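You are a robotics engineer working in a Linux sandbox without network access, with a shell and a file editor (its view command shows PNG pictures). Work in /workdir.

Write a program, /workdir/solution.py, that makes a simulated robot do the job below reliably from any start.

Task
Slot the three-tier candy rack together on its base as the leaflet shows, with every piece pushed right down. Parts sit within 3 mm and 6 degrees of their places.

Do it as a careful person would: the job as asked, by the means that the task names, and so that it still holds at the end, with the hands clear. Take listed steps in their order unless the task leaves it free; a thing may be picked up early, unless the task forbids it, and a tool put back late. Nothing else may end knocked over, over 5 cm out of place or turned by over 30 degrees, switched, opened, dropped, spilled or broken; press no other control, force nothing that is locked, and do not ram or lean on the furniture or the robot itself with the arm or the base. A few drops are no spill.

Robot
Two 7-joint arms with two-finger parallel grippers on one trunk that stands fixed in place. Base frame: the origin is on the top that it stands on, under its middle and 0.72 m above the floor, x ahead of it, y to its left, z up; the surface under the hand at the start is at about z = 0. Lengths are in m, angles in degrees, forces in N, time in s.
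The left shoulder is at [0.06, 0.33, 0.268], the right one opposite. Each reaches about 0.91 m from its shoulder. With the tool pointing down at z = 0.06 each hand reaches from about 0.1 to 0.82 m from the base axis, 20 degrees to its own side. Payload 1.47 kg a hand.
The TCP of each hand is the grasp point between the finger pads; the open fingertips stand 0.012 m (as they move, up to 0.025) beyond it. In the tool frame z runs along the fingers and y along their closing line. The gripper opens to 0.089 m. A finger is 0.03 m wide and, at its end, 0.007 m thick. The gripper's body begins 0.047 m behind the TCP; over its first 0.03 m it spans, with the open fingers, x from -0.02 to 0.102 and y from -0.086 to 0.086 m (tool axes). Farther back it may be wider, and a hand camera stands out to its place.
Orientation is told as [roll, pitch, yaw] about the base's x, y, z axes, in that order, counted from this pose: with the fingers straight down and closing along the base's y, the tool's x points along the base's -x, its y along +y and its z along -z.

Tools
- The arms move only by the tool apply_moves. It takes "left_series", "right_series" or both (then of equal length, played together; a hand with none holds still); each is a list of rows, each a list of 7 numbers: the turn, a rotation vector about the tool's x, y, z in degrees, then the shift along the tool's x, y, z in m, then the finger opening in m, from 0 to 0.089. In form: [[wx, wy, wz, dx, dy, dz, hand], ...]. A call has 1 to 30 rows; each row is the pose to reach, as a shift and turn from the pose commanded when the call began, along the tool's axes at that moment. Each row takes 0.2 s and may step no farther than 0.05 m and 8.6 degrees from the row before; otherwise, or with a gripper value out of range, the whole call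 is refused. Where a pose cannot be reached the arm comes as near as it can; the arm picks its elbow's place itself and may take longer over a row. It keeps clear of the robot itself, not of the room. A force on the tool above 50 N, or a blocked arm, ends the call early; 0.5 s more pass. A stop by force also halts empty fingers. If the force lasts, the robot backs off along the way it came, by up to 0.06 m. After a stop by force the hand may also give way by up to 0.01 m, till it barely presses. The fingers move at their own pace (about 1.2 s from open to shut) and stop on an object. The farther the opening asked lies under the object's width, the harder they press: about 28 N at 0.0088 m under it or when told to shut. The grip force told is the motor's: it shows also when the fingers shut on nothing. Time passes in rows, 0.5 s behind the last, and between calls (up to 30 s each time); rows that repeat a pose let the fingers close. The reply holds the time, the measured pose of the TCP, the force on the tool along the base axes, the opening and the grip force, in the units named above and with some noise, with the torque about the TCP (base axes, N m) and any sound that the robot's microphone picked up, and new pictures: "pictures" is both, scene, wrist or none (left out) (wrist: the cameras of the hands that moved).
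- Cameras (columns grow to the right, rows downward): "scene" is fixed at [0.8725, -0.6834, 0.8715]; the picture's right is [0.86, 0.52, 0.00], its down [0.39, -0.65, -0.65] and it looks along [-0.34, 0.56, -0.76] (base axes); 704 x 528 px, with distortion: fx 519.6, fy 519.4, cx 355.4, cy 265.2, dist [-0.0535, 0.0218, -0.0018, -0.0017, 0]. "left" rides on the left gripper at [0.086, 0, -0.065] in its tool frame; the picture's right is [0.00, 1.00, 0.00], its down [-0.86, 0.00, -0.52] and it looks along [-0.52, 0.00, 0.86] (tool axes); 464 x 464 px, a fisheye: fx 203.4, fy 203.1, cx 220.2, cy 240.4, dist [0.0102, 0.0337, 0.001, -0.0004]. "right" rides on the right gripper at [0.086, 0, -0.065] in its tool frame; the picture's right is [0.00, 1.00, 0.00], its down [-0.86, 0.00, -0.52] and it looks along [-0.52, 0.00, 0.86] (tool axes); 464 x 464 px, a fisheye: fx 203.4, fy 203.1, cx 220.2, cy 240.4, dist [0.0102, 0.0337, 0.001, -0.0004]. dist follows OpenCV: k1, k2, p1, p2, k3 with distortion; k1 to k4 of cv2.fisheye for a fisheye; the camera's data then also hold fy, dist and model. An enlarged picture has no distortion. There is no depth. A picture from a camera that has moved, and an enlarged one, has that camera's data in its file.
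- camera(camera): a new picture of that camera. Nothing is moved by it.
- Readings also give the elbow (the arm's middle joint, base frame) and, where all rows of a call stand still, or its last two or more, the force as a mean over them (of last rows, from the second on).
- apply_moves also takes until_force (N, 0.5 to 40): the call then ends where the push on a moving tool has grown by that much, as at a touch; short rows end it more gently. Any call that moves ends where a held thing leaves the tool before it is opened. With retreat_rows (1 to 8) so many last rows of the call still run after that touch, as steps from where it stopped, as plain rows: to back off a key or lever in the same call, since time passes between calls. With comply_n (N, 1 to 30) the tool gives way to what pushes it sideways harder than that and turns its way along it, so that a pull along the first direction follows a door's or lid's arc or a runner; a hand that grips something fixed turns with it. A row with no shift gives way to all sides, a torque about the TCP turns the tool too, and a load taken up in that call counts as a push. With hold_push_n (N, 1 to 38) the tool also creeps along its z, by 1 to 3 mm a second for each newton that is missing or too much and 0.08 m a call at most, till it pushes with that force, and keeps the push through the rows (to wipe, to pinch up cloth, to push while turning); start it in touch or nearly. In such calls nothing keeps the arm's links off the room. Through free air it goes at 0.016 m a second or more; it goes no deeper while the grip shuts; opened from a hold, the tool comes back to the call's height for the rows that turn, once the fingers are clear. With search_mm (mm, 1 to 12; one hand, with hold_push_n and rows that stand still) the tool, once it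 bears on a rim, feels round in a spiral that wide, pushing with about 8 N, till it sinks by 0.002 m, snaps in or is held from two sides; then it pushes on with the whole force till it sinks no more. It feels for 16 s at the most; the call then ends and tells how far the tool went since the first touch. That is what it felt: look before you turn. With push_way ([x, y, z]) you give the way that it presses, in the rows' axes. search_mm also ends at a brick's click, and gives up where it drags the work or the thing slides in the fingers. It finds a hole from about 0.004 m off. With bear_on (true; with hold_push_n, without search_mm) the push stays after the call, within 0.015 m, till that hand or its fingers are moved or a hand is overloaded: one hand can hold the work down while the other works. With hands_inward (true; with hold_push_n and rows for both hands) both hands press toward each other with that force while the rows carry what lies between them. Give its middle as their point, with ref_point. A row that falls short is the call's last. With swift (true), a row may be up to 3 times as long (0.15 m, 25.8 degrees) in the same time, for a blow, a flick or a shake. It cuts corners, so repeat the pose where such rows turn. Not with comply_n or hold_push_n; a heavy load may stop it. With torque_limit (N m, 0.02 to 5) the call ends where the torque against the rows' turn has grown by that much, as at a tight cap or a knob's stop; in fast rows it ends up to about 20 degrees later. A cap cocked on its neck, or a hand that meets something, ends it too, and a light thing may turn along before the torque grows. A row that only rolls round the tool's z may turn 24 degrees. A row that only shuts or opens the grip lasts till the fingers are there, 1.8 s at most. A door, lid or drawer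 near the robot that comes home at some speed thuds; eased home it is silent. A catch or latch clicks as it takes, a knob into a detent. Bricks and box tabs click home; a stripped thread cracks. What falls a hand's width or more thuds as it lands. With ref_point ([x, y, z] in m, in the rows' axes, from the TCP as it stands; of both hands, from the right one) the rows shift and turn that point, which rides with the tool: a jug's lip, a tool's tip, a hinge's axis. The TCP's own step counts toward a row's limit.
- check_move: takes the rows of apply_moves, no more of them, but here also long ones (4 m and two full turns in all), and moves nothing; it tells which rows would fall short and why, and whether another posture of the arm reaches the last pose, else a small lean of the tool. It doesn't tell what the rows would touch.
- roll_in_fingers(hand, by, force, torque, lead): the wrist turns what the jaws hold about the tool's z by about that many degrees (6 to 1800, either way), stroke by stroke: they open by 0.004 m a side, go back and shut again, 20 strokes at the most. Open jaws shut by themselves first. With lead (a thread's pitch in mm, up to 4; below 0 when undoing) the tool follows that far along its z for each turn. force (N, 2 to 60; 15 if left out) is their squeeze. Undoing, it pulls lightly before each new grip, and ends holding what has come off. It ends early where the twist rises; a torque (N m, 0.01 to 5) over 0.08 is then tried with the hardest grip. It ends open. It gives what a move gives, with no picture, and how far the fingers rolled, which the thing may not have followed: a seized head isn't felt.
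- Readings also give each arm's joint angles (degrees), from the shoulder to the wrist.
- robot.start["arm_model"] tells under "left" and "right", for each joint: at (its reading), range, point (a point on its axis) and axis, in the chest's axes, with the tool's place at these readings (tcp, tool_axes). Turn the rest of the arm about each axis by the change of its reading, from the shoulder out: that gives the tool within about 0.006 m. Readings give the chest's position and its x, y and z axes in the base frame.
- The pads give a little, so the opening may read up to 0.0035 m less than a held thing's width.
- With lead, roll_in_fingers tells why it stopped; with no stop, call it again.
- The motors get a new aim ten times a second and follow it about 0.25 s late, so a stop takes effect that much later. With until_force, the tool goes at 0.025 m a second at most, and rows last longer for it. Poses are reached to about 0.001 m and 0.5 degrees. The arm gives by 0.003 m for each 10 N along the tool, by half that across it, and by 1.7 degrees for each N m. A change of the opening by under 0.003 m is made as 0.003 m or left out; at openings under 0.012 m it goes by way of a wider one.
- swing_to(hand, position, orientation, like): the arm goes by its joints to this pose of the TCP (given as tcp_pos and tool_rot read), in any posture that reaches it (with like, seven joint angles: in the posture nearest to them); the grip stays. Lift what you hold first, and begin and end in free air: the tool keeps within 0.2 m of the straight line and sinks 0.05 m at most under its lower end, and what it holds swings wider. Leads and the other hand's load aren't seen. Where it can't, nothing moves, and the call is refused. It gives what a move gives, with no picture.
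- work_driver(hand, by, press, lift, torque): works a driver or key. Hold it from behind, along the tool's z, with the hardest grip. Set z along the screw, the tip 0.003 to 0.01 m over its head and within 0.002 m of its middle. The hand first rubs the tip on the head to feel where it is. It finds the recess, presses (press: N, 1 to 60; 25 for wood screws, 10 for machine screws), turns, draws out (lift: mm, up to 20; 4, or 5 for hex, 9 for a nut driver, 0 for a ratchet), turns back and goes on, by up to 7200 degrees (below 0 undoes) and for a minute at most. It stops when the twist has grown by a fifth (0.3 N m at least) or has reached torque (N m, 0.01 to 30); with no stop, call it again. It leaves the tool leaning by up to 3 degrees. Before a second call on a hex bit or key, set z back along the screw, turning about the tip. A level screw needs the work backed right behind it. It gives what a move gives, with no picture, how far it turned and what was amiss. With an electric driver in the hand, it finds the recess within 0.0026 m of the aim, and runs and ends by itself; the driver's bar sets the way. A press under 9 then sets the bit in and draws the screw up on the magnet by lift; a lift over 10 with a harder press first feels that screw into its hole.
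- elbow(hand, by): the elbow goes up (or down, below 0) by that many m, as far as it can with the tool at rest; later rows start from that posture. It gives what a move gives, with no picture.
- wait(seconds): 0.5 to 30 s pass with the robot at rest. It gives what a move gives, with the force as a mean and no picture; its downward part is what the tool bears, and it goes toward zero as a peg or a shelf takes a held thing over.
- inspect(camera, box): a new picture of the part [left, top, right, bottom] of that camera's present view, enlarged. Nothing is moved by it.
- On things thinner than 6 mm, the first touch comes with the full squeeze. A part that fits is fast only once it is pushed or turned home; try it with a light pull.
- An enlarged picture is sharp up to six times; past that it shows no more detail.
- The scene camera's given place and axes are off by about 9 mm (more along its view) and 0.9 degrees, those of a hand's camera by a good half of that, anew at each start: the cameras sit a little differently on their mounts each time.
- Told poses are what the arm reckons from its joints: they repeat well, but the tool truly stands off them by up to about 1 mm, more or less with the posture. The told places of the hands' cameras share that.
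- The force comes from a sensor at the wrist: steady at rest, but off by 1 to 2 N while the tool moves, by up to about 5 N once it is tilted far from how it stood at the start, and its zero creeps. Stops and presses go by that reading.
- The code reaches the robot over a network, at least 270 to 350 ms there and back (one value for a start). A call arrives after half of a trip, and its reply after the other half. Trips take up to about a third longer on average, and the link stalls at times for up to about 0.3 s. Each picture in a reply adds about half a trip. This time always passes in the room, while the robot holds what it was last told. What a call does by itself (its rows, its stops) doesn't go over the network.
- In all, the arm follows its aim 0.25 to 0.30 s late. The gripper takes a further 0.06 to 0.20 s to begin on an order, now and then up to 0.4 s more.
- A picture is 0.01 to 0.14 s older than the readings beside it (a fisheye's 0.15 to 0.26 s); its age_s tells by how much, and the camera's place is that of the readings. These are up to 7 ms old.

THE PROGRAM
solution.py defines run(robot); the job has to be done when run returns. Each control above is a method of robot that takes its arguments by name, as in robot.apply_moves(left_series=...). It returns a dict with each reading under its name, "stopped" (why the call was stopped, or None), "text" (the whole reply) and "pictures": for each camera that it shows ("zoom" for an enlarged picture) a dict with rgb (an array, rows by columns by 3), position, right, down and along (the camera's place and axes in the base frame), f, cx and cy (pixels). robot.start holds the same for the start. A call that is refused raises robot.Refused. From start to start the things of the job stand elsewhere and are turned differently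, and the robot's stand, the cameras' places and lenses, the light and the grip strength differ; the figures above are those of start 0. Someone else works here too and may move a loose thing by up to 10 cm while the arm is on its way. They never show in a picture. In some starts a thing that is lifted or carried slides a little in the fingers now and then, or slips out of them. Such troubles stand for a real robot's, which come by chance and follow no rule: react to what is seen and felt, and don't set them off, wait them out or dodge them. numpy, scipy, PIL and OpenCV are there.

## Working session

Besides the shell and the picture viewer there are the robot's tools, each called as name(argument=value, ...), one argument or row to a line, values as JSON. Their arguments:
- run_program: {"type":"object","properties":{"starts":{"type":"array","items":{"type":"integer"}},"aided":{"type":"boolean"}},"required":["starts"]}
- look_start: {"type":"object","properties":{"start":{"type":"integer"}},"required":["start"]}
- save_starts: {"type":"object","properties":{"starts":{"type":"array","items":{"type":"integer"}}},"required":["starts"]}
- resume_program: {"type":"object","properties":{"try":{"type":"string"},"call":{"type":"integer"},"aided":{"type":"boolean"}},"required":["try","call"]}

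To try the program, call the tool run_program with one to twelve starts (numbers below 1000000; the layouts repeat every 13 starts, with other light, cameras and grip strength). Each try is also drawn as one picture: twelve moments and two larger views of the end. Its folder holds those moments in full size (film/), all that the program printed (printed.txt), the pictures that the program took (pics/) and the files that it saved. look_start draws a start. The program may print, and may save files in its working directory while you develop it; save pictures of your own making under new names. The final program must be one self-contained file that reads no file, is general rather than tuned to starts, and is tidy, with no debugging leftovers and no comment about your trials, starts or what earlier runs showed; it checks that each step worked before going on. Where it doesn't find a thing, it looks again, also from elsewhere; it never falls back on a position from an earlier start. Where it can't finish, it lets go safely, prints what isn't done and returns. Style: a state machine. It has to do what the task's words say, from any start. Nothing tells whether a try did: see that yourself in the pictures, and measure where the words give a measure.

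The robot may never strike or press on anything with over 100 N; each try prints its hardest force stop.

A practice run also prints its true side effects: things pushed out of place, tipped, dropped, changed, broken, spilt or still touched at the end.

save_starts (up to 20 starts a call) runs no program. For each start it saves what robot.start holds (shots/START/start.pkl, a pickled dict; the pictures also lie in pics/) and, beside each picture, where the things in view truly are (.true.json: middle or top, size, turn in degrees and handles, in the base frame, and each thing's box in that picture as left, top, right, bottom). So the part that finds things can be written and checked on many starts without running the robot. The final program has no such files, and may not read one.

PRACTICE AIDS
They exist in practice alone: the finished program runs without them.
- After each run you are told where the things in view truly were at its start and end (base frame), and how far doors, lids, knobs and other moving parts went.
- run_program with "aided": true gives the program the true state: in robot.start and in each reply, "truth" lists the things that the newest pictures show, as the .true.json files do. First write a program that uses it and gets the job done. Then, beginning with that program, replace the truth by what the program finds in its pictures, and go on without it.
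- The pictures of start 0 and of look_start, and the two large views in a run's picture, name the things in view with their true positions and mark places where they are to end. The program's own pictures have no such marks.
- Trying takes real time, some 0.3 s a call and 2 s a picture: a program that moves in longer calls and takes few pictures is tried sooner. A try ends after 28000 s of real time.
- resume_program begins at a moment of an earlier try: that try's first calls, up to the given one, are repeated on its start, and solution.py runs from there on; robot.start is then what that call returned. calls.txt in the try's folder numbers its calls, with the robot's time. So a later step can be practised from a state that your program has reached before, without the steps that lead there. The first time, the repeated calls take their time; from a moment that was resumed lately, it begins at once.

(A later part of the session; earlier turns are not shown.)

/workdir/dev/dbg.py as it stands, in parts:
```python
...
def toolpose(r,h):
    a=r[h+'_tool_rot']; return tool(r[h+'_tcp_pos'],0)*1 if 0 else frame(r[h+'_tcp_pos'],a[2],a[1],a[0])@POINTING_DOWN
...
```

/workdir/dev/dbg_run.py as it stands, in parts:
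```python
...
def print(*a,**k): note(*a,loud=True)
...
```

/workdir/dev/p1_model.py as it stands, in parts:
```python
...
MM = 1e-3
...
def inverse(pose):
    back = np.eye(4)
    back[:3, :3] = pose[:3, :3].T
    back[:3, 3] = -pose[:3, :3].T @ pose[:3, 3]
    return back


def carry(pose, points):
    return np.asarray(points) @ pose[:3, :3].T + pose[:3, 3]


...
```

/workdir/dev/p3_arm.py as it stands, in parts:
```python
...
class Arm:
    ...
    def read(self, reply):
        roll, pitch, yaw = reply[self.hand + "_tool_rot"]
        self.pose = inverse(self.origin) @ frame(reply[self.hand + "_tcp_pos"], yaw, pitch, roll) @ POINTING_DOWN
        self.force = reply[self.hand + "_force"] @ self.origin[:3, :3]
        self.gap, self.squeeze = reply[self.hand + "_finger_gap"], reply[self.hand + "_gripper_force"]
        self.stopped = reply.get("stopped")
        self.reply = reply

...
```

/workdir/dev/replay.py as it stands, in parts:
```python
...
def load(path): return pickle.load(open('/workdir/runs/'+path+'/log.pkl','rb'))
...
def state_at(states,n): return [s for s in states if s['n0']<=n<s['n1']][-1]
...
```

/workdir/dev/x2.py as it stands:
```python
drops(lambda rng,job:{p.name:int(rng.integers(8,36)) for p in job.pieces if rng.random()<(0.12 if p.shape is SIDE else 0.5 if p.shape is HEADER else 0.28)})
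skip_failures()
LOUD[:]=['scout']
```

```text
truly, at the start (base frame, m): stepped rack side middle [0.214, -0.15, 0.083], turned 45.0 degrees; stepped rack side middle [0.177, -0.113, 0.083], turned 45.0 degrees; slotted rack shelf middle [0.779, 0.134, 0.029], turned 45.0 degrees; slotted rack shelf middle [0.658, 0.254, 0.029], turned 45.0 degrees; slotted rack shelf middle [0.718, 0.194, 0.029], turned 45.0 degrees; rack lip middle [0.361, -0.297, 0.052], turned 45.0 degrees; rack lip middle [0.324, -0.26, 0.052], turned 45.0 degrees; rack lip middle [0.287, -0.223, 0.052], turned 45.0 degrees; rack header middle [0.25, -0.187, 0.07], turned 45.0 degrees; lane divider middle [0.536, 0.246, 0.033], turned 135.0 degrees; lane divider middle [0.569, 0.279, 0.033], turned 135.0 degrees; lane divider middle [0.601, 0.311, 0.033], turned 135.0 degrees; lane divider middle [0.634, 0.344, 0.033], turned 135.0 degrees; lane divider middle [0.666, 0.376, 0.033], turned 135.0 degrees; candy rack base middle [0.481, 0.007, 0.022], turned 45.0 degrees; candy rack leaflet middle [0.523, 0.469, 0.133], turned 47.0 degrees
truly, at the end (base frame, m): stepped rack side middle [0.41, -0.064, 0.084], turned 135.0 degrees; stepped rack side middle [0.552, 0.078, 0.084], turned 135.0 degrees; slotted rack shelf middle [0.779, 0.134, 0.029], turned 45.0 degrees; slotted rack shelf middle [0.637, 0.2, 0.027], turned 44.0 degrees; slotted rack shelf middle [0.718, 0.194, 0.029], turned 45.0 degrees; rack lip middle [0.361, -0.297, 0.052], turned 45.0 degrees; rack lip middle [0.324, -0.26, 0.052], turned 45.0 degrees; rack lip middle [0.287, -0.223, 0.052], turned 45.0 degrees; rack header middle [0.25, -0.187, 0.07], turned 45.0 degrees; lane divider middle [0.536, 0.246, 0.033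], turned 135.0 degrees; lane divider middle [0.569, 0.279, 0.033], turned 135.0 degrees; lane divider middle [0.601, 0.311, 0.033], turned 135.0 degrees; lane divider middle [0.634, 0.344, 0.033], turned 135.0 degrees; lane divider middle [0.666, 0.376, 0.033], turned 135.0 degrees; candy rack base middle [0.481, 0.007, 0.022], turned 45.0 degrees; rack jig board middle [0.481, 0.007, 0.023], turned 45.0 degrees
18 scout  70.1 leaflet NONE cpu 9.5
   DROP 78 transport shelf 1 tool at [  6.5 150.3 173.6]
shelf 1: it slipped out of the fingers
   MOVED 80 search shelf 1 slotted rack shelf to [-26.6 246.9  -2. ] 89 4 by 58
shelf 1: no hand can get at it
shelf 1: no hand can get at it
shelf 1: no hand can get at it
shelf 1: no hand can get at it
shelf 1: no hand can get at it
shelf 1: no hand can get at it
shelf 1: no hand can get at it
shelf 1: no hand can get at it
   FAILED shelf 1
halt

start 19: the program ran to its end; ended at 561 s after 233 calls; force stops 0; side effects: none; picture: runs/018_start19/film.png
truly, at the start (base frame, m): stepped rack side middle [0.214, -0.15, 0.083], turned 45.0 degrees; stepped rack side middle [0.177, -0.113, 0.083], turned 45.0 degrees; slotted rack shelf middle [0.779, 0.134, 0.029], turned 45.0 degrees; slotted rack shelf middle [0.658, 0.254, 0.029], turned 45.0 degrees; slotted rack shelf middle [0.718, 0.194, 0.029], turned 45.0 degrees; rack lip middle [0.361, -0.297, 0.052], turned 45.0 degrees; rack lip middle [0.324, -0.26, 0.052], turned 45.0 degrees; rack lip middle [0.287, -0.223, 0.052], turned 45.0 degrees; rack header middle [0.25, -0.187, 0.07], turned 45.0 degrees; lane divider middle [0.536, 0.246, 0.033], turned 135.0 degrees; lane divider middle [0.569, 0.279, 0.033], turned 135.0 degrees;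 lane divider middle [0.601, 0.311, 0.033], turned 135.0 degrees; lane divider middle [0.634, 0.344, 0.033], turned 135.0 degrees; lane divider middle [0.666, 0.376, 0.033], turned 135.0 degrees; candy rack base middle [0.481, 0.007, 0.022], turned 45.0 degrees; rack jig board middle [0.481, 0.007, 0.023], turned 45.0 degrees
truly, at the end (base frame, m): stepped rack side middle [0.41, -0.063, 0.084], turned 135.0 degrees; stepped rack side middle [0.552, 0.077, 0.084], turned 135.0 degrees; slotted rack shelf middle [0.481, 0.007, 0.109], turned 45.0 degrees; slotted rack shelf middle [0.525, -0.037, 0.084], turned 45.0 degrees; slotted rack shelf middle [0.437, 0.051, 0.134], turned 45.0 degrees; rack lip middle [0.546, -0.059, 0.067], turned 45.0 degrees; rack lip middle [0.503, -0.015, 0.092], turned 45.0 degrees; rack lip middle [0.459, 0.029, 0.117], turned 44.0 degrees; rack header middle [0.25, -0.187, 0.07], turned 45.0 degrees; lane divider middle [0.536, 0.246, 0.033], turned 135.0 degrees; lane divider middle [0.569, 0.279, 0.033], turned 135.0 degrees; lane divider middle [0.601, 0.311, 0.033], turned 135.0 degrees; lane divider middle [0.634, 0.344, 0.033], turned 135.0 degrees; lane divider middle [0.666, 0.376, 0.033], turned 135.0 degrees; candy rack base middle [0.481, 0.007, 0.022], turned 45.0 degrees; rack jig board middle [0.481, 0.007, 0.023], turned 45.0 degrees
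16 scout  68.7 leaflet NONE cpu 9.0
   DROP 134 transport lip 1 tool at [ 95.   -0.2 220. ]
lip 1: it slipped out of the fingers
   MOVED 136 search lip 1 rack lip to [95. -2. 45.] 89 4 by 299
lip 3: the right arm cannot follow its path
   MOVED 213 find lip 3 rack lip to [-31.5   0.1  88. ] 89 0 by 66
lip 3: the fingers met something
lip 3: no hand can get at it
lip 3: no hand can get at it
lip 3: no hand can get at it
lip 3: no hand can get at it
lip 3: no hand can get at it
lip 3: no hand can get at it
lip 3: no hand can get at it
   FAILED lip 3
halt

start 20: the program ran to its end; ended at 787 s after 329 calls; force stops 0; side effects: candy lip1 is still touched; picture: runs/018_start20/film.png
truly, at the start (base frame, m): stepped rack side middle [0.214, -0.15, 0.083], turned 45.0 degrees; stepped rack side middle [0.177, -0.113, 0.083], turned 45.0 degrees; slotted rack shelf middle [0.779, 0.134, 0.029], turned 45.0 degrees; slotted rack shelf middle [0.658, 0.254, 0.029], turned 45.0 degrees; slotted rack shelf middle [0.718, 0.194, 0.029], turned 45.0 degrees; rack lip middle [0.361, -0.297, 0.052], turned 45.0 degrees; rack lip middle [0.324, -0.26, 0.052], turned 45.0 degrees; rack lip middle [0.287, -0.223, 0.052], turned 45.0 degrees; rack header middle [0.25, -0.187, 0.07], turned 45.0 degrees; lane divider middle [0.536, 0.246, 0.033], turned 135.0 degrees; lane divider middle [0.569, 0.279, 0.033], turned 135.0 degrees; lane divider middle [0.601, 0.311, 0.033], turned 135.0 degrees; lane divider middle [0.634, 0.344, 0.033], turned 135.0 degrees; lane divider middle [0.666, 0.376, 0.033], turned 135.0 degrees; candy rack base middle [0.481, 0.007, 0.022], turned 45.0 degrees; candy rack leaflet middle [0.473, 0.504, 0.133], turned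 43.0 degrees
truly, at the end (base frame, m): stepped rack side middle [0.41, -0.063, 0.084], turned 135.0 degrees; stepped rack side middle [0.552, 0.078, 0.084], turned 135.0 degrees; slotted rack shelf middle [0.481, 0.007, 0.109], turned 45.0 degrees; slotted rack shelf middle [0.524, -0.036, 0.084], turned 45.0 degrees; slotted rack shelf middle [0.437, 0.051, 0.134], turned 45.0 degrees; rack lip middle [0.536, -0.068, 0.079], turned 45.0 degrees; rack lip middle [0.324, -0.26, 0.052], turned 45.0 degrees; rack lip middle [0.287, -0.223, 0.052], turned 45.0 degrees; rack header middle [0.25, -0.187, 0.07], turned 45.0 degrees; lane divider middle [0.536, 0.246, 0.033], turned 135.0 degrees; lane divider middle [0.569, 0.279, 0.033], turned 135.0 degrees; lane divider middle [0.601, 0.311, 0.033], turned 135.0 degrees; lane divider middle [0.634, 0.344, 0.033], turned 135.0 degrees; lane divider middle [0.666, 0.376, 0.033], turned 135.0 degrees; candy rack base middle [0.481, 0.007, 0.022], turned 45.0 degrees; rack jig board middle [0.481, 0.007, 0.023], turned 45.0 degrees
18 scout  71.0 leaflet [-454.5 1458.4  156.4] [-62.  -4. -99.] cpu 9.9
Looking round: the scene camera does not show the base clearly
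Looking round: the scene camera does not show the base clearly
Looking round: the scene camera does not show the base clearly
Looking round: the scene camera does not show the base clearly
Looking round: the scene camera does not show the base clearly
Looking round: the scene camera does not show the base clearly
Looking round: the scene camera does not show the base clearly
Looking round: the scene camera does not show the base clearly
left side: it stops 11 mm above its seat
left side: it stops 11 mm above its seat
   DROP 125 transport shelf 1 tool at [ 61.8   0.4 174.3]
shelf 1: it slipped out of the fingers
   MOVED 127 search shelf 1 slotted rack shelf to [46.2 41.2 54. ] 92 24 by 265
lip 1: it stops 21 mm above its seat
lip 1: it stops 24 mm above its seat
lip 1: it stops 24 mm above its seat
lip 1: it stops 22 mm above its seat
lip 1: it stops 22 mm above its seat
lip 1: it stops 24 mm above its seat
lip 1: it stops 22 mm above its seat
lip 1: it stops 22 mm above its seat
lip 1: it stops 24 mm above its seat
   FAILED lip 1
halt

start 21: the program ran to its end; ended at 719 s after 315 calls; force stops 0; side effects: none; picture: runs/018_start21/film.png
truly, at the start (base frame, m): stepped rack side middle [0.214, -0.15, 0.083], turned 45.0 degrees; stepped rack side middle [0.177, -0.113, 0.083], turned 45.0 degrees; slotted rack shelf middle [0.779, 0.134, 0.029], turned 45.0 degrees; slotted rack shelf middle [0.657, 0.252, 0.029], turned 45.0 degrees; slotted rack shelf middle [0.718, 0.194, 0.029], turned 45.0 degrees; rack lip middle [0.361, -0.297, 0.052], turned 45.0 degrees; rack lip middle [0.324, -0.26, 0.052], turned 45.0 degrees; rack lip middle [0.287, -0.223, 0.052], turned 45.0 degrees; rack header middle [0.25, -0.187, 0.07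], turned 45.0 degrees; lane divider middle [0.536, 0.246, 0.033], turned 135.0 degrees; lane divider middle [0.569, 0.279, 0.033], turned 135.0 degrees; lane divider middle [0.6, 0.309, 0.033], turned 136.0 degrees; candy rack base middle [0.481, 0.007, 0.022], turned 45.0 degrees; rack jig board middle [0.481, 0.007, 0.023], turned 45.0 degrees; candy rack leaflet middle [0.575, 0.482, 0.093], turned 152.0 degrees
truly, at the end (base frame, m): stepped rack side middle [0.41, -0.063, 0.084], turned 135.0 degrees; stepped rack side middle [0.552, 0.078, 0.084], turned 135.0 degrees; slotted rack shelf middle [0.481, 0.008, 0.109], turned 45.0 degrees; slotted rack shelf middle [0.525, -0.037, 0.084], turned 45.0 degrees; slotted rack shelf middle [0.437, 0.051, 0.134], turned 45.0 degrees; rack lip middle [0.547, -0.058, 0.067], turned 45.0 degrees; rack lip middle [0.503, -0.015, 0.092], turned 45.0 degrees; rack lip middle [0.459, 0.03, 0.117], turned 45.0 degrees; rack header middle [0.251, -0.186, 0.07], turned 45.0 degrees; lane divider middle [0.502, -0.06, 0.097], turned 135.0 degrees; lane divider middle [0.548, -0.013, 0.097], turned 135.0 degrees; lane divider middle [0.538, 0.244, 0.027], turned -163.0 degrees; candy rack leaflet middle [0.573, 0.483, 0.088], turned 153.0 degrees; candy rack base middle [0.481, 0.007, 0.022], turned 45.0 degrees; rack jig board middle [0.481, 0.007, 0.023], turned 45.0 degrees
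17 scout  69.7 leaflet NONE cpu 10.3
   MOVED 86 find shelf 2 lane divider to [-130.5  391.9    4. ] 180 0 by 94
   MOVED 87 find shelf 2 candy rack leaflet to [-294.6  458.3  128. ] 190 53 by 88
   MOVED 88 find shelf 2 lane divider to [-130.5  346.6    4. ] 180 0 by 45
   DROP 191 lift header tool at [ -25.9 -300.   242.5]
header: it slipped out of the fingers
   REFUSED swing_to search header it found no way there; nothing moved
header: it found no way there; nothing moved
   REFUSED swing_to search header it found no way there; nothing moved
header: it found no way there; nothing moved
   REFUSED swing_to search header it found no way there; nothing moved
header: it found no way there; nothing moved
   REFUSED swing_to search header it found no way there; nothing moved
header: it found no way there; nothing moved
   REFUSED swing_to search header it found no way there; nothing moved
header: it found no way there; nothing moved
   REFUSED swing_to search header it found no way there; nothing moved
header: it found no way there; nothing moved
   REFUSED swing_to search header it found no way there; nothing moved
header: it found no way there; nothing moved
   REFUSED swing_to search header it found no way there; nothing moved
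header: it found no way there; nothing moved
   FAILED header
   MOVED 243 approach divider 3 lane divider to [-127.7  208.    -2. ] -118 90 by 7
   MOVED 243 approach divider 3 candy rack leaflet to [-272.   394.7   60. ] 197 93 by 9
divider 3: it is not where it was
divider 3: it is not where it was
divider 3: it is not where it was
divider 3: it is not where it was
   MOVED 268 grasp divider 3 candy rack leaflet to [-272.   397.5   59. ] 197 94 by 3
divider 3: the fingers met something
divider 3: the fingers met something
divider 3: the fingers met something
divider 3: the fingers met something
   MOVED 306 grasp divider 3 candy rack leaflet to [-272.   401.8   59. ] 198 94 by 4
divider 3: the fingers missed it
   FAILED divider 3
halt

start 22: the program ran to its end; ended at 161 s after 68 calls; force stops 0; side effects: none; picture: runs/018_start22/film.png
truly, at the start (base frame, m): stepped rack side middle [0.214, -0.15, 0.083], turned 45.0 degrees; stepped rack side middle [0.177, -0.113, 0.083], turned 45.0 degrees; slotted rack shelf middle [0.779, 0.132, 0.029], turned 45.0 degrees; slotted rack shelf middle [0.659, 0.253, 0.029], turned 45.0 degrees; slotted rack shelf middle [0.719, 0.193, 0.029], turned 45.0 degrees; rack lip middle [0.361, -0.297, 0.052], turned 45.0 degrees; rack lip middle [0.324, -0.261, 0.052], turned 45.0 degrees; rack lip middle [0.287, -0.224, 0.052], turned 45.0 degrees; rack header middle [0.251, -0.187, 0.07], turned 45.0 degrees; lane divider middle [0.537, 0.245, 0.033], turned 135.0 degrees; lane divider middle [0.57, 0.278, 0.033], turned 135.0 degrees; lane divider middle [0.603, 0.31, 0.033], turned 135.0 degrees; lane divider middle [0.636, 0.342, 0.033], turned 135.0 degrees; lane divider middle [0.665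, 0.37, 0.036], turned 137.0 degrees; candy rack base middle [0.481, 0.006, 0.022], turned 45.0 degrees; rack jig board middle [0.482, 0.006, 0.023], turned 45.0 degrees
truly, at the end (base frame, m): stepped rack side middle [0.214, -0.15, 0.083], turned 45.0 degrees; stepped rack side middle [0.552, 0.077, 0.084], turned 135.0 degrees; slotted rack shelf middle [0.779, 0.132, 0.029], turned 45.0 degrees; slotted rack shelf middle [0.659, 0.253, 0.029], turned 45.0 degrees; slotted rack shelf middle [0.719, 0.193, 0.029], turned 45.0 degrees; rack lip middle [0.361, -0.297, 0.052], turned 45.0 degrees; rack lip middle [0.324, -0.261, 0.052], turned 45.0 degrees; rack lip middle [0.287, -0.224, 0.052], turned 45.0 degrees; rack header middle [0.251, -0.187, 0.07], turned 45.0 degrees; lane divider middle [0.537, 0.245, 0.033], turned 135.0 degrees; lane divider middle [0.57, 0.278, 0.033], turned 135.0 degrees; lane divider middle [0.603, 0.31, 0.033], turned 135.0 degrees; lane divider middle [0.636, 0.342, 0.033], turned 135.0 degrees; lane divider middle [0.665, 0.371, 0.035], turned 136.0 degrees; candy rack base middle [0.481, 0.006, 0.022], turned 45.0 degrees; rack jig board middle [0.482, 0.006, 0.023], turned 45.0 degrees
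18 scout  71.8 leaflet [-220.4  600.4  117.4] [ -5.  34. -98.] cpu 9.9
right side: the right arm cannot follow its path
right side: the right arm cannot follow its path
right side: the right arm cannot follow its path
right side: the right arm cannot follow its path
right side: the right arm cannot follow its path
right side: the right arm cannot follow its path
right side: the right arm cannot follow its path
right side: the right arm cannot follow its path
right side: the right arm cannot follow its path
   FAILED right side
halt

start 23: the program ran to its end; ended at 688 s after 282 calls; force stops 0; side effects: none; picture: runs/018_start23/film.png
truly, at the start (base frame, m): stepped rack side middle [0.457, -0.355, 0.083], turned 90.0 degrees; stepped rack side middle [0.405, -0.355, 0.083], turned 90.0 degrees; slotted rack shelf middle [0.656, 0.245, 0.029], turned 90.0 degrees; slotted rack shelf middle [0.486, 0.245, 0.029], turned 90.0 degrees; slotted rack shelf middle [0.571, 0.245, 0.029], turned 90.0 degrees; rack lip middle [0.665, -0.355, 0.052], turned 90.0 degrees; rack lip middle [0.613, -0.355, 0.052], turned 90.0 degrees; rack lip middle [0.561, -0.355, 0.052], turned 90.0 degrees; rack header middle [0.509, -0.355, 0.07], turned 90.0 degrees; lane divider middle [0.405, 0.153, 0.033], turned 180.0 degrees; lane divider middle [0.405, 0.199, 0.033], turned 180.0 degrees; lane divider middle [0.405, 0.245, 0.033], turned 180.0 degrees; lane divider middle [0.405, 0.291, 0.033], turned 180.0 degrees; lane divider middle [0.405, 0.337, 0.033], turned 180.0 degrees; candy rack leaflet middle [0.244, 0.24, 0.133], turned 91.0 degrees; candy rack base middle [0.535, -0.055, 0.022], turned 90.0 degrees
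truly, at the end (base frame, m): stepped rack side middle [0.535, -0.155, 0.084], turned 180.0 degrees; stepped rack side middle [0.536, 0.045, 0.084], turned 180.0 degrees; slotted rack shelf middle [0.535, -0.055, 0.109], turned 90.0 degrees; slotted rack shelf middle [0.598, -0.055, 0.084], turned 90.0 degrees; slotted rack shelf middle [0.474, -0.055, 0.134], turned 90.0 degrees; rack lip middle [0.628, -0.055, 0.067], turned 90.0 degrees; rack lip middle [0.566, -0.055, 0.092], turned 90.0 degrees; rack lip middle [0.504, -0.055, 0.117], turned 90.0 degrees; rack header middle [0.443, -0.055, 0.16], turned 90.0 degrees; lane divider middle [0.598, -0.088, 0.097], turned 180.0 degrees; lane divider middle [0.405, 0.199, 0.033], turned -179.0 degrees; lane divider middle [0.405, 0.245, 0.033], turned 180.0 degrees; lane divider middle [0.405, 0.291, 0.033], turned 180.0 degrees; lane divider middle [0.405, 0.337, 0.033], turned 180.0 degrees; candy rack leaflet middle [0.244, 0.24, 0.133], turned 91.0 degrees; orange t-shirt middle [0.233, -0.578, 0.044], its own corners (two of the hem, then the upper outer ends) [[0.327, -0.57, 0.003], [0.223, -0.596, 0.002], [0.314, -0.449, 0.012], [0.302, -0.637, 0.001]], the middle of its top edge [0.123, -0.546, 0.005], 12% lying open
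17 scout  67.7 leaflet [-194.9  298.4  -28.2] [ 0. -0. 91.] true-est [-0.5 -1.  31.9] tilt 0 cpu 7.0
   DROP 95 transport shelf 2 tool at [  0.2  -0.4 173.7]
shelf 2: it slipped out of the fingers
   MOVED 97 search shelf 2 slotted rack shelf to [  1.   0. 104.] 91 0 by 79
   DROP 257 lift divider 2 tool at [-128.3  254.5  175.2]
divider 2: it slipped out of the fingers
divider 2: no hand can get at it
divider 2: no hand can get at it
divider 2: no hand can get at it
divider 2: no hand can get at it
divider 2: no hand can get at it
divider 2: no hand can get at it
divider 2: no hand can get at it
divider 2: no hand can get at it
   FAILED divider 2
halt

start 24: the program ran to its end; ended at 922 s after 390 calls; force stops 5, the hardest at 81 N; side effects: candy rack leaflet is still touched; candy header does not stay where it was left; picture: runs/018_start24/film.png
truly, at the start (base frame, m): stepped rack side middle [0.214, -0.15, 0.083], turned 45.0 degrees; stepped rack side middle [0.177, -0.113, 0.083], turned 45.0 degrees; slotted rack shelf middle [0.779, 0.134, 0.029], turned 45.0 degrees; slotted rack shelf middle [0.658, 0.254, 0.029], turned 45.0 degrees; slotted rack shelf middle [0.718, 0.194, 0.029], turned 45.0 degrees; rack lip middle [0.361, -0.297, 0.052], turned 45.0 degrees; rack lip middle [0.324, -0.26, 0.052], turned 45.0 degrees; rack lip middle [0.287, -0.223, 0.052], turned 45.0 degrees; rack header middle [0.25, -0.187, 0.07], turned 45.0 degrees; lane divider middle [0.536, 0.246, 0.033], turned 135.0 degrees; lane divider middle [0.569, 0.279, 0.033], turned 135.0 degrees; lane divider middle [0.601, 0.311, 0.033], turned 135.0 degrees; lane divider middle [0.634, 0.344, 0.033], turned 135.0 degrees; lane divider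 middle [0.666, 0.376, 0.033], turned 135.0 degrees; candy rack base middle [0.481, 0.007, 0.022], turned 45.0 degrees; rack jig board middle [0.481, 0.007, 0.023], turned 45.0 degrees
truly, at the end (base frame, m): stepped rack side middle [0.411, -0.063, 0.084], turned 135.0 degrees; stepped rack side middle [0.553, 0.077, 0.084], turned 135.0 degrees; slotted rack shelf middle [0.482, 0.007, 0.109], turned 45.0 degrees; slotted rack shelf middle [0.526, -0.037, 0.084], turned 45.0 degrees; slotted rack shelf middle [0.439, 0.051, 0.134], turned 45.0 degrees; rack lip middle [0.547, -0.059, 0.067], turned 45.0 degrees; rack lip middle [0.504, -0.015, 0.092], turned 45.0 degrees; rack lip middle [0.46, 0.029, 0.117], turned 45.0 degrees; rack header middle [0.421, 0.077, 0.171], turned 45.0 degrees; lane divider middle [0.569, 0.279, 0.033], turned 135.0 degrees; lane divider middle [0.601, 0.311, 0.033], turned 135.0 degrees; lane divider middle [0.634, 0.344, 0.033], turned 135.0 degrees; lane divider middle [0.666, 0.376, 0.033], turned 135.0 degrees; candy rack leaflet middle [0.475, 0.173, 0.285], turned 52.0 degrees; candy rack base middle [0.481, 0.007, 0.022], turned 45.0 degrees; rack jig board middle [0.481, 0.007, 0.023], turned 45.0 degrees
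18 scout  70.9 leaflet NONE cpu 9.8
right side: it stops 10 mm above its seat
   DROP 96 transport shelf 1 tool at [ 62.2   0.7 173.5]
shelf 1: it slipped out of the fingers
   MOVED 98 search shelf 1 slotted rack shelf to [44.1 43.3 55. ] 87 25 by 263
   DROP 147 transport shelf 2 tool at [ 89.5 188.4 162.2]
shelf 2: it slipped out of the fingers
   MOVED 149 search shelf 2 slotted rack shelf to [111.3 297.1   0. ] 90 0 by 10
   DROP 234 align lip 2 tool at [ 32.8  -2.4 196.2]
lip 2: it slipped out of the fingers
   MOVED 236 search lip 2 rack lip to [27.9 -1.3 96. ] 90 7 by 87
   DROP 303 align header tool at [-95.5  -0.6 228.9]
header: it slipped out of the fingers
   MOVED 305 search header rack header to [-95.2   7.2 145. ] 89 6 by 332
header: the left arm met something on its way
   MOVED 328 search header candy rack leaflet to [-339.8  346.6  104. ] 80 0 by 10
header: the left arm met something on its way
   MOVED 345 search header candy rack leaflet to [-297.4  349.5  104. ] 86 0 by 43
   REFUSED swing_to find header it found no way there; nothing moved
header: it found no way there; nothing moved
header: the left arm cannot follow its path
header: the left arm cannot follow its path
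header: the left arm cannot follow its path
header: the left arm cannot follow its path
header: the left arm cannot follow its path
   FAILED header
halt

start 25: the program ran to its end; ended at 1787 s after 790 calls; force stops 0; side effects: candy rack leaflet is still touched; picture: runs/018_start25/film.png
truly, at the start (base frame, m): stepped rack side middle [0.457, -0.355, 0.083], turned 90.0 degrees; stepped rack side middle [0.405, -0.355, 0.083], turned 90.0 degrees; slotted rack shelf middle [0.656, 0.245, 0.029], turned 90.0 degrees; slotted rack shelf middle [0.486, 0.245, 0.029], turned 90.0 degrees; slotted rack shelf middle [0.571, 0.245, 0.029], turned 90.0 degrees; rack lip middle [0.665, -0.355, 0.052], turned 90.0 degrees; rack lip middle [0.613, -0.355, 0.052], turned 90.0 degrees; rack lip middle [0.561, -0.355, 0.052], turned 90.0 degrees; rack header middle [0.509, -0.355, 0.07], turned 90.0 degrees; lane divider middle [0.405, 0.153, 0.033], turned 180.0 degrees; lane divider middle [0.405, 0.199, 0.033], turned 180.0 degrees; lane divider middle [0.405, 0.245, 0.033], turned 180.0 degrees; lane divider middle [0.405, 0.291, 0.033], turned 180.0 degrees; lane divider middle [0.405, 0.337, 0.033], turned 180.0 degrees; candy rack leaflet middle [0.241, 0.255, 0.133], turned 90.0 degrees; candy rack base middle [0.535, -0.055, 0.022], turned 90.0 degrees
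truly, at the end (base frame, m): stepped rack side middle [0.457, -0.356, 0.083], turned 89.0 degrees; stepped rack side middle [0.44, -0.199, 0.117], turned 118.0 degrees; slotted rack shelf middle [0.663, 0.243, 0.029], turned 89.0 degrees; slotted rack shelf middle [0.493, 0.244, 0.029], turned 89.0 degrees; slotted rack shelf middle [0.578, 0.243, 0.029], turned 89.0 degrees; rack lip middle [0.667, -0.358, 0.052], turned 89.0 degrees; rack lip middle [0.615, -0.357, 0.052], turned 89.0 degrees; rack lip middle [0.563, -0.357, 0.052], turned 89.0 degrees; rack header middle [0.512, -0.356, 0.07], turned 89.0 degrees; lane divider middle [0.412, 0.153, 0.033], turned 179.0 degrees; lane divider middle [0.413, 0.199, 0.033], turned 179.0 degrees; lane divider middle [0.413, 0.245, 0.033], turned 179.0 degrees; lane divider middle [0.414, 0.291, 0.033], turned 179.0 degrees; lane divider middle [0.415, 0.337, 0.033], turned 179.0 degrees; orange t-shirt middle [0.233, -0.578, 0.044], its own corners (two of the hem, then the upper outer ends) [[0.327, -0.57, 0.003], [0.223, -0.596, 0.002], [0.314, -0.449, 0.012], [0.302, -0.637, 0.001]], the middle of its top edge [0.123, -0.546, 0.005], 12% lying open; candy rack leaflet middle [0.28, 0.18, 0.133], turned 89.0 degrees
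  310.   -26.7] [ 0. -0. 90.] true-est [-1.4  0.2 30.3] tilt 0 cpu 7.2
   DROP 38 transport left side tool at [-39.4 -23.6 249.6]
left side: it slipped out of the fingers
   MOVED 40 search left side stepped rack side to [ -99. -144.   88.] 118 28 by 161
   MOVED 132 search left side candy rack leaflet to [-288.  301.  104.] 89 0 by 11
left side: the left arm met something on its way
   MOVED 226 search left side candy rack leaflet to [-283.  292.  104.] 88 0 by 10
left side: the left arm met something on its way
   MOVED 320 search left side candy rack leaflet to [-275.  275.  104.] 87 0 by 19
left side: the left arm met something on its way
   MOVED 414 search left side candy rack leaflet to [-263.  265.  105.] 88 1 by 16
left side: the left arm met something on its way
   MOVED 493 search left side candy rack leaflet to [-266.  265.  104.] 88 0 by 3
   MOVED 508 search left side stepped rack side to [ -96. -144.   88.] 118 27 by 3
   MOVED 508 search left side slotted rack shelf to [126. 298.   0.] 90 0 by 5
   MOVED 508 search left side slotted rack shelf to [-44. 299.   0.] 90 0 by 5
   MOVED 508 search left side slotted rack shelf to [ 41. 299.   0.] 90 0 by 5
   MOVED 508 search left side lane divider to [-125.  208.    4.] 180 0 by 5
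   MOVED 508 search left side lane divider to [-125.  254.    4.] 179 0 by 5
   MOVED 508 search left side lane divider to [-124.  300.    4.] 180 0 by 6
   MOVED 508 search left side lane divider to [-124.  346.    4.] 179 0 by 6
   MOVED 508 search left side lane divider to [-123.  392.    4.] 179 0 by 7
   MOVED 508 search left side candy rack leaflet to [-262.  255.  104.] 87 0 by 10
left side: the left arm met something on its way
left side: the left arm met something on its way
   MOVED 696 search left side rack lip to [ 132. -303.   23.] 89 0 by 4
   MOVED 696 search left side rack header to [ -23. -301.   41.] 89 2 by 3
   MOVED 696 search left side lane divider to [-122.  254.    4.] 179 0 by 3
   MOVED 696 search left side lane divider to [-121.  346.    4.] 179 0 by 3
   MOVED 696 search left side candy rack leaflet to [-260.  242.  106.] 87 1 by 13
left side: the left arm met something on its way
   MOVED 775 search left side candy rack leaflet to [-262.  240.  104.] 87 0 by 3
   MOVED 790 search left side lane divider to [-120.  392.    4.] 179 0 by 3
   MOVED 790 search left side candy rack leaflet to [-255.  235.  104.] 89 0 by 9
left side: the left arm met something on its way
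   FAILED left side
halt

start 26: the program ran to its end; ended at 902 s after 376 calls; force stops 0; side effects: none; picture: runs/018_start26/film.png
truly, at the start (base frame, m): stepped rack side middle [0.457, -0.355, 0.083], turned 90.0 degrees; stepped rack side middle [0.405, -0.355, 0.083], turned 90.0 degrees; slotted rack shelf middle [0.656, 0.245, 0.029], turned 90.0 degrees; slotted rack shelf middle [0.486, 0.245, 0.029], turned 90.0 degrees; slotted rack shelf middle [0.571, 0.245, 0.029], turned 90.0 degrees; rack lip middle [0.665, -0.355, 0.052], turned 90.0 degrees; rack lip middle [0.613, -0.355, 0.052], turned 90.0 degrees; rack lip middle [0.561, -0.355, 0.052], turned 90.0 degrees; rack header middle [0.509, -0.355, 0.07], turned 90.0 degrees; lane divider middle [0.405, 0.153, 0.033], turned 180.0 degrees; lane divider middle [0.405, 0.199, 0.033], turned 180.0 degrees; lane divider middle [0.405, 0.245, 0.033], turned 180.0 degrees; lane divider middle [0.405, 0.291, 0.033], turned 180.0 degrees; lane divider middle [0.405, 0.337, 0.033], turned 180.0 degrees; candy rack leaflet middle [0.249, 0.238, 0.133], turned 90.0 degrees; candy rack base middle [0.535, -0.055, 0.022], turned 90.0 degrees
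truly, at the end (base frame, m): stepped rack side middle [0.535, -0.155, 0.084], turned 180.0 degrees; stepped rack side middle [0.536, 0.045, 0.084], turned 180.0 degrees; slotted rack shelf middle [0.536, -0.056, 0.109], turned 90.0 degrees; slotted rack shelf middle [0.598, -0.056, 0.084], turned 90.0 degrees; slotted rack shelf middle [0.473, -0.056, 0.134], turned 90.0 degrees; rack lip middle [0.628, -0.056, 0.067], turned 90.0 degrees; rack lip middle [0.566, -0.055, 0.092], turned 90.0 degrees; rack lip middle [0.504, -0.055, 0.117], turned 90.0 degrees; rack header middle [0.443, -0.055, 0.16], turned 90.0 degrees; lane divider middle [0.598, -0.089, 0.097], turned 180.0 degrees; lane divider middle [0.598, -0.023, 0.097], turned 180.0 degrees; lane divider middle [0.536, -0.089, 0.122], turned 180.0 degrees; lane divider middle [0.536, -0.023, 0.122], turned 180.0 degrees; lane divider middle [0.473, -0.056, 0.147], turned 180.0 degrees; painted trim middle [0.37, 0.76, 0.189], turned -90.0 degrees; routing template middle [0.22, 0.76, 0.189], turned -90.0 degrees
18 scout  67.3 leaflet [-190.2  294.6  -27.6] [ 0. -0. 90.] true-est [-0.2 -0.8 31.1] tilt 0 cpu 7.3
   DROP 114 transport shelf 3 tool at [-52.5  29.7 168.4]
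shelf 3: it slipped out of the fingers
   MOVED 116 search shelf 3 slotted rack shelf to [-13. 185.  53.] 86 32 by 132
   DROP 166 align lip 1 tool at [ 95.9  -0.1 153. ]
lip 1: it slipped out of the fingers
   MOVED 168 search lip 1 rack lip to [93.  0. 38.] 90 0 by 301
The rack is assembled.
TRUE worst 1.3 mm, tilt 0, clock 901
```

```bash
cd /workdir/dev
cat > /tmp/b.py <<'E'
exec(open('/workdir/dev/replay.py').read())
np.set_printoptions(precision=0)
def show(r,test,k=1,back=1):
    log,states,ms=load(r); c=0
    for n,l in enumerate(log):
        if test(n,l):
            for m in range(n-back,n+1):
                l=log[m]; st=state_at(states,m); h=l[2].get('hand') or ('left' if 'left_series' in l[2] else 'right')
                if h+'_tcp_pos' not in l[3]: continue
                P=inverse(st['cal'][h][1])@toolpose(l[3],h)
                print(r,m,l[0],l[1],h,'tcp',P[:3,3]/MM,'z',P[:3,2]*10,'q',np.array(l[3][h+'_joint angles']),'like',np.array(l[2].get('like',[])),'elbow',carry(inverse(st['cal'][h][1]),l[3][h+'_elbow'])/MM,(l[3].get('stopped') or '')[:110], [t[:200] for t in l[3]['text'].split('\n') if 'short' in t or 'reach' in t])
            c+=1
            if c>=k: break
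show('018_start22',lambda n,l:l[1].startswith('recover'),1,3)
show('018_start19',lambda n,l:l[1].startswith('recover lip 3'),1,3)
for s in (17,24,25): show('018_start%d'%s,lambda n,l:l[0]=='swing_to' and l[3].get('stopped'),1,1)
log=load('018_start22')[0]; print(log[0][3]['arm_model']['left']['range'])
E
python /tmp/b.py | sed 's/\. / /g; s/\.\]/]/g; s/  */ /g'
```

```text
018_start22 50 apply_moves release left side right tcp [ -1 100 156] z [ -0 -0 -10] q [ 50 37 -15 73 10 71 -100] like [] elbow [ -63 -319 443] []
018_start22 52 apply_moves find right side right tcp [ -0 100 313] z [ -0 -0 -10] q [ 43 48 -12 28 9 105 -98] like [] elbow [ -39 -285 399] ['right hand out of reach, approached as far as the arm can: row 4 (row 4: the arm is stretched; short by 0.008 m and 0.0 degrees)']
018_start22 53 wait recover right side right tcp [ -0 100 313] z [ -0 -0 -10] q [ 43 48 -12 27 9 105 -98] like [] elbow [ -38 -285 397] []
018_start19 209 apply_moves insert lip 3 right tcp [-31 -5 135] z [ 0 0 -10] q [ 29 15 14 110 -4 55 1] like [] elbow [ -37 -413 510] []
018_start19 210 apply_moves release lip 3 right tcp [-31 -5 135] z [ 0 0 -10] q [ 29 15 14 110 -4 55 1] like [] elbow [ -37 -413 510] []
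018_start19 211 apply_moves release lip 3 right tcp [-30 -10 198] z [ -0 0 -10] q [ 28 11 14 104 -3 64 1] like [] elbow [ -41 -432 517] []
018_start19 212 wait recover lip 3 right tcp [-30 -10 198] z [ -0 0 -10] q [ 28 11 14 104 -3 64 1] like [] elbow [ -41 -432 517] []
018_start17 180 swing_to search shelf 2 right tcp [-163 -493 330] z [ -0 -0 -10] q [-34 -19 -0 115 -0 84 0] like [-35 -19 0 115 -0 84 0] elbow [-511 -251 534] []
018_start17 181 swing_to search shelf 2 left tcp [-426 338 358] z [ 6 -0 -8] q [129 -74 12 139 -23 133 90] like [ 34 -113 0 157 -0 98 0] elbow [-315 599 373] stopped (left hand): the arm was blocked (upper arm on something outside); the commanded pose is now the measu []
018_start24 323 swing_to search header left tcp [-432 -62 363] z [ 7 1 -7] q [160 -80 15 142 -30 141 106] like [ 33 -110 0 155 -0 97 0] elbow [-420 188 342] stopped (left hand): the arm was blocked (upper arm on something outside); the commanded pose is now the measu []
018_start25 132 swing_to search left side left tcp [-452 313 351] z [ 5 -2 -8] q [135 -73 12 140 -22 126 87] like [ 35 -113 0 157 -0 98 1] elbow [-296 580 374] stopped (left hand): the arm was blocked (upper arm on something outside); the commanded pose is now the measu []
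[[-175.0, 175.0], [-116.0, 118.0], [-175.0, 175.0], [-3.0, 181.0], [-175.0, 175.0], [-95.0, 178.0], [-175.0, 175.0]]
```

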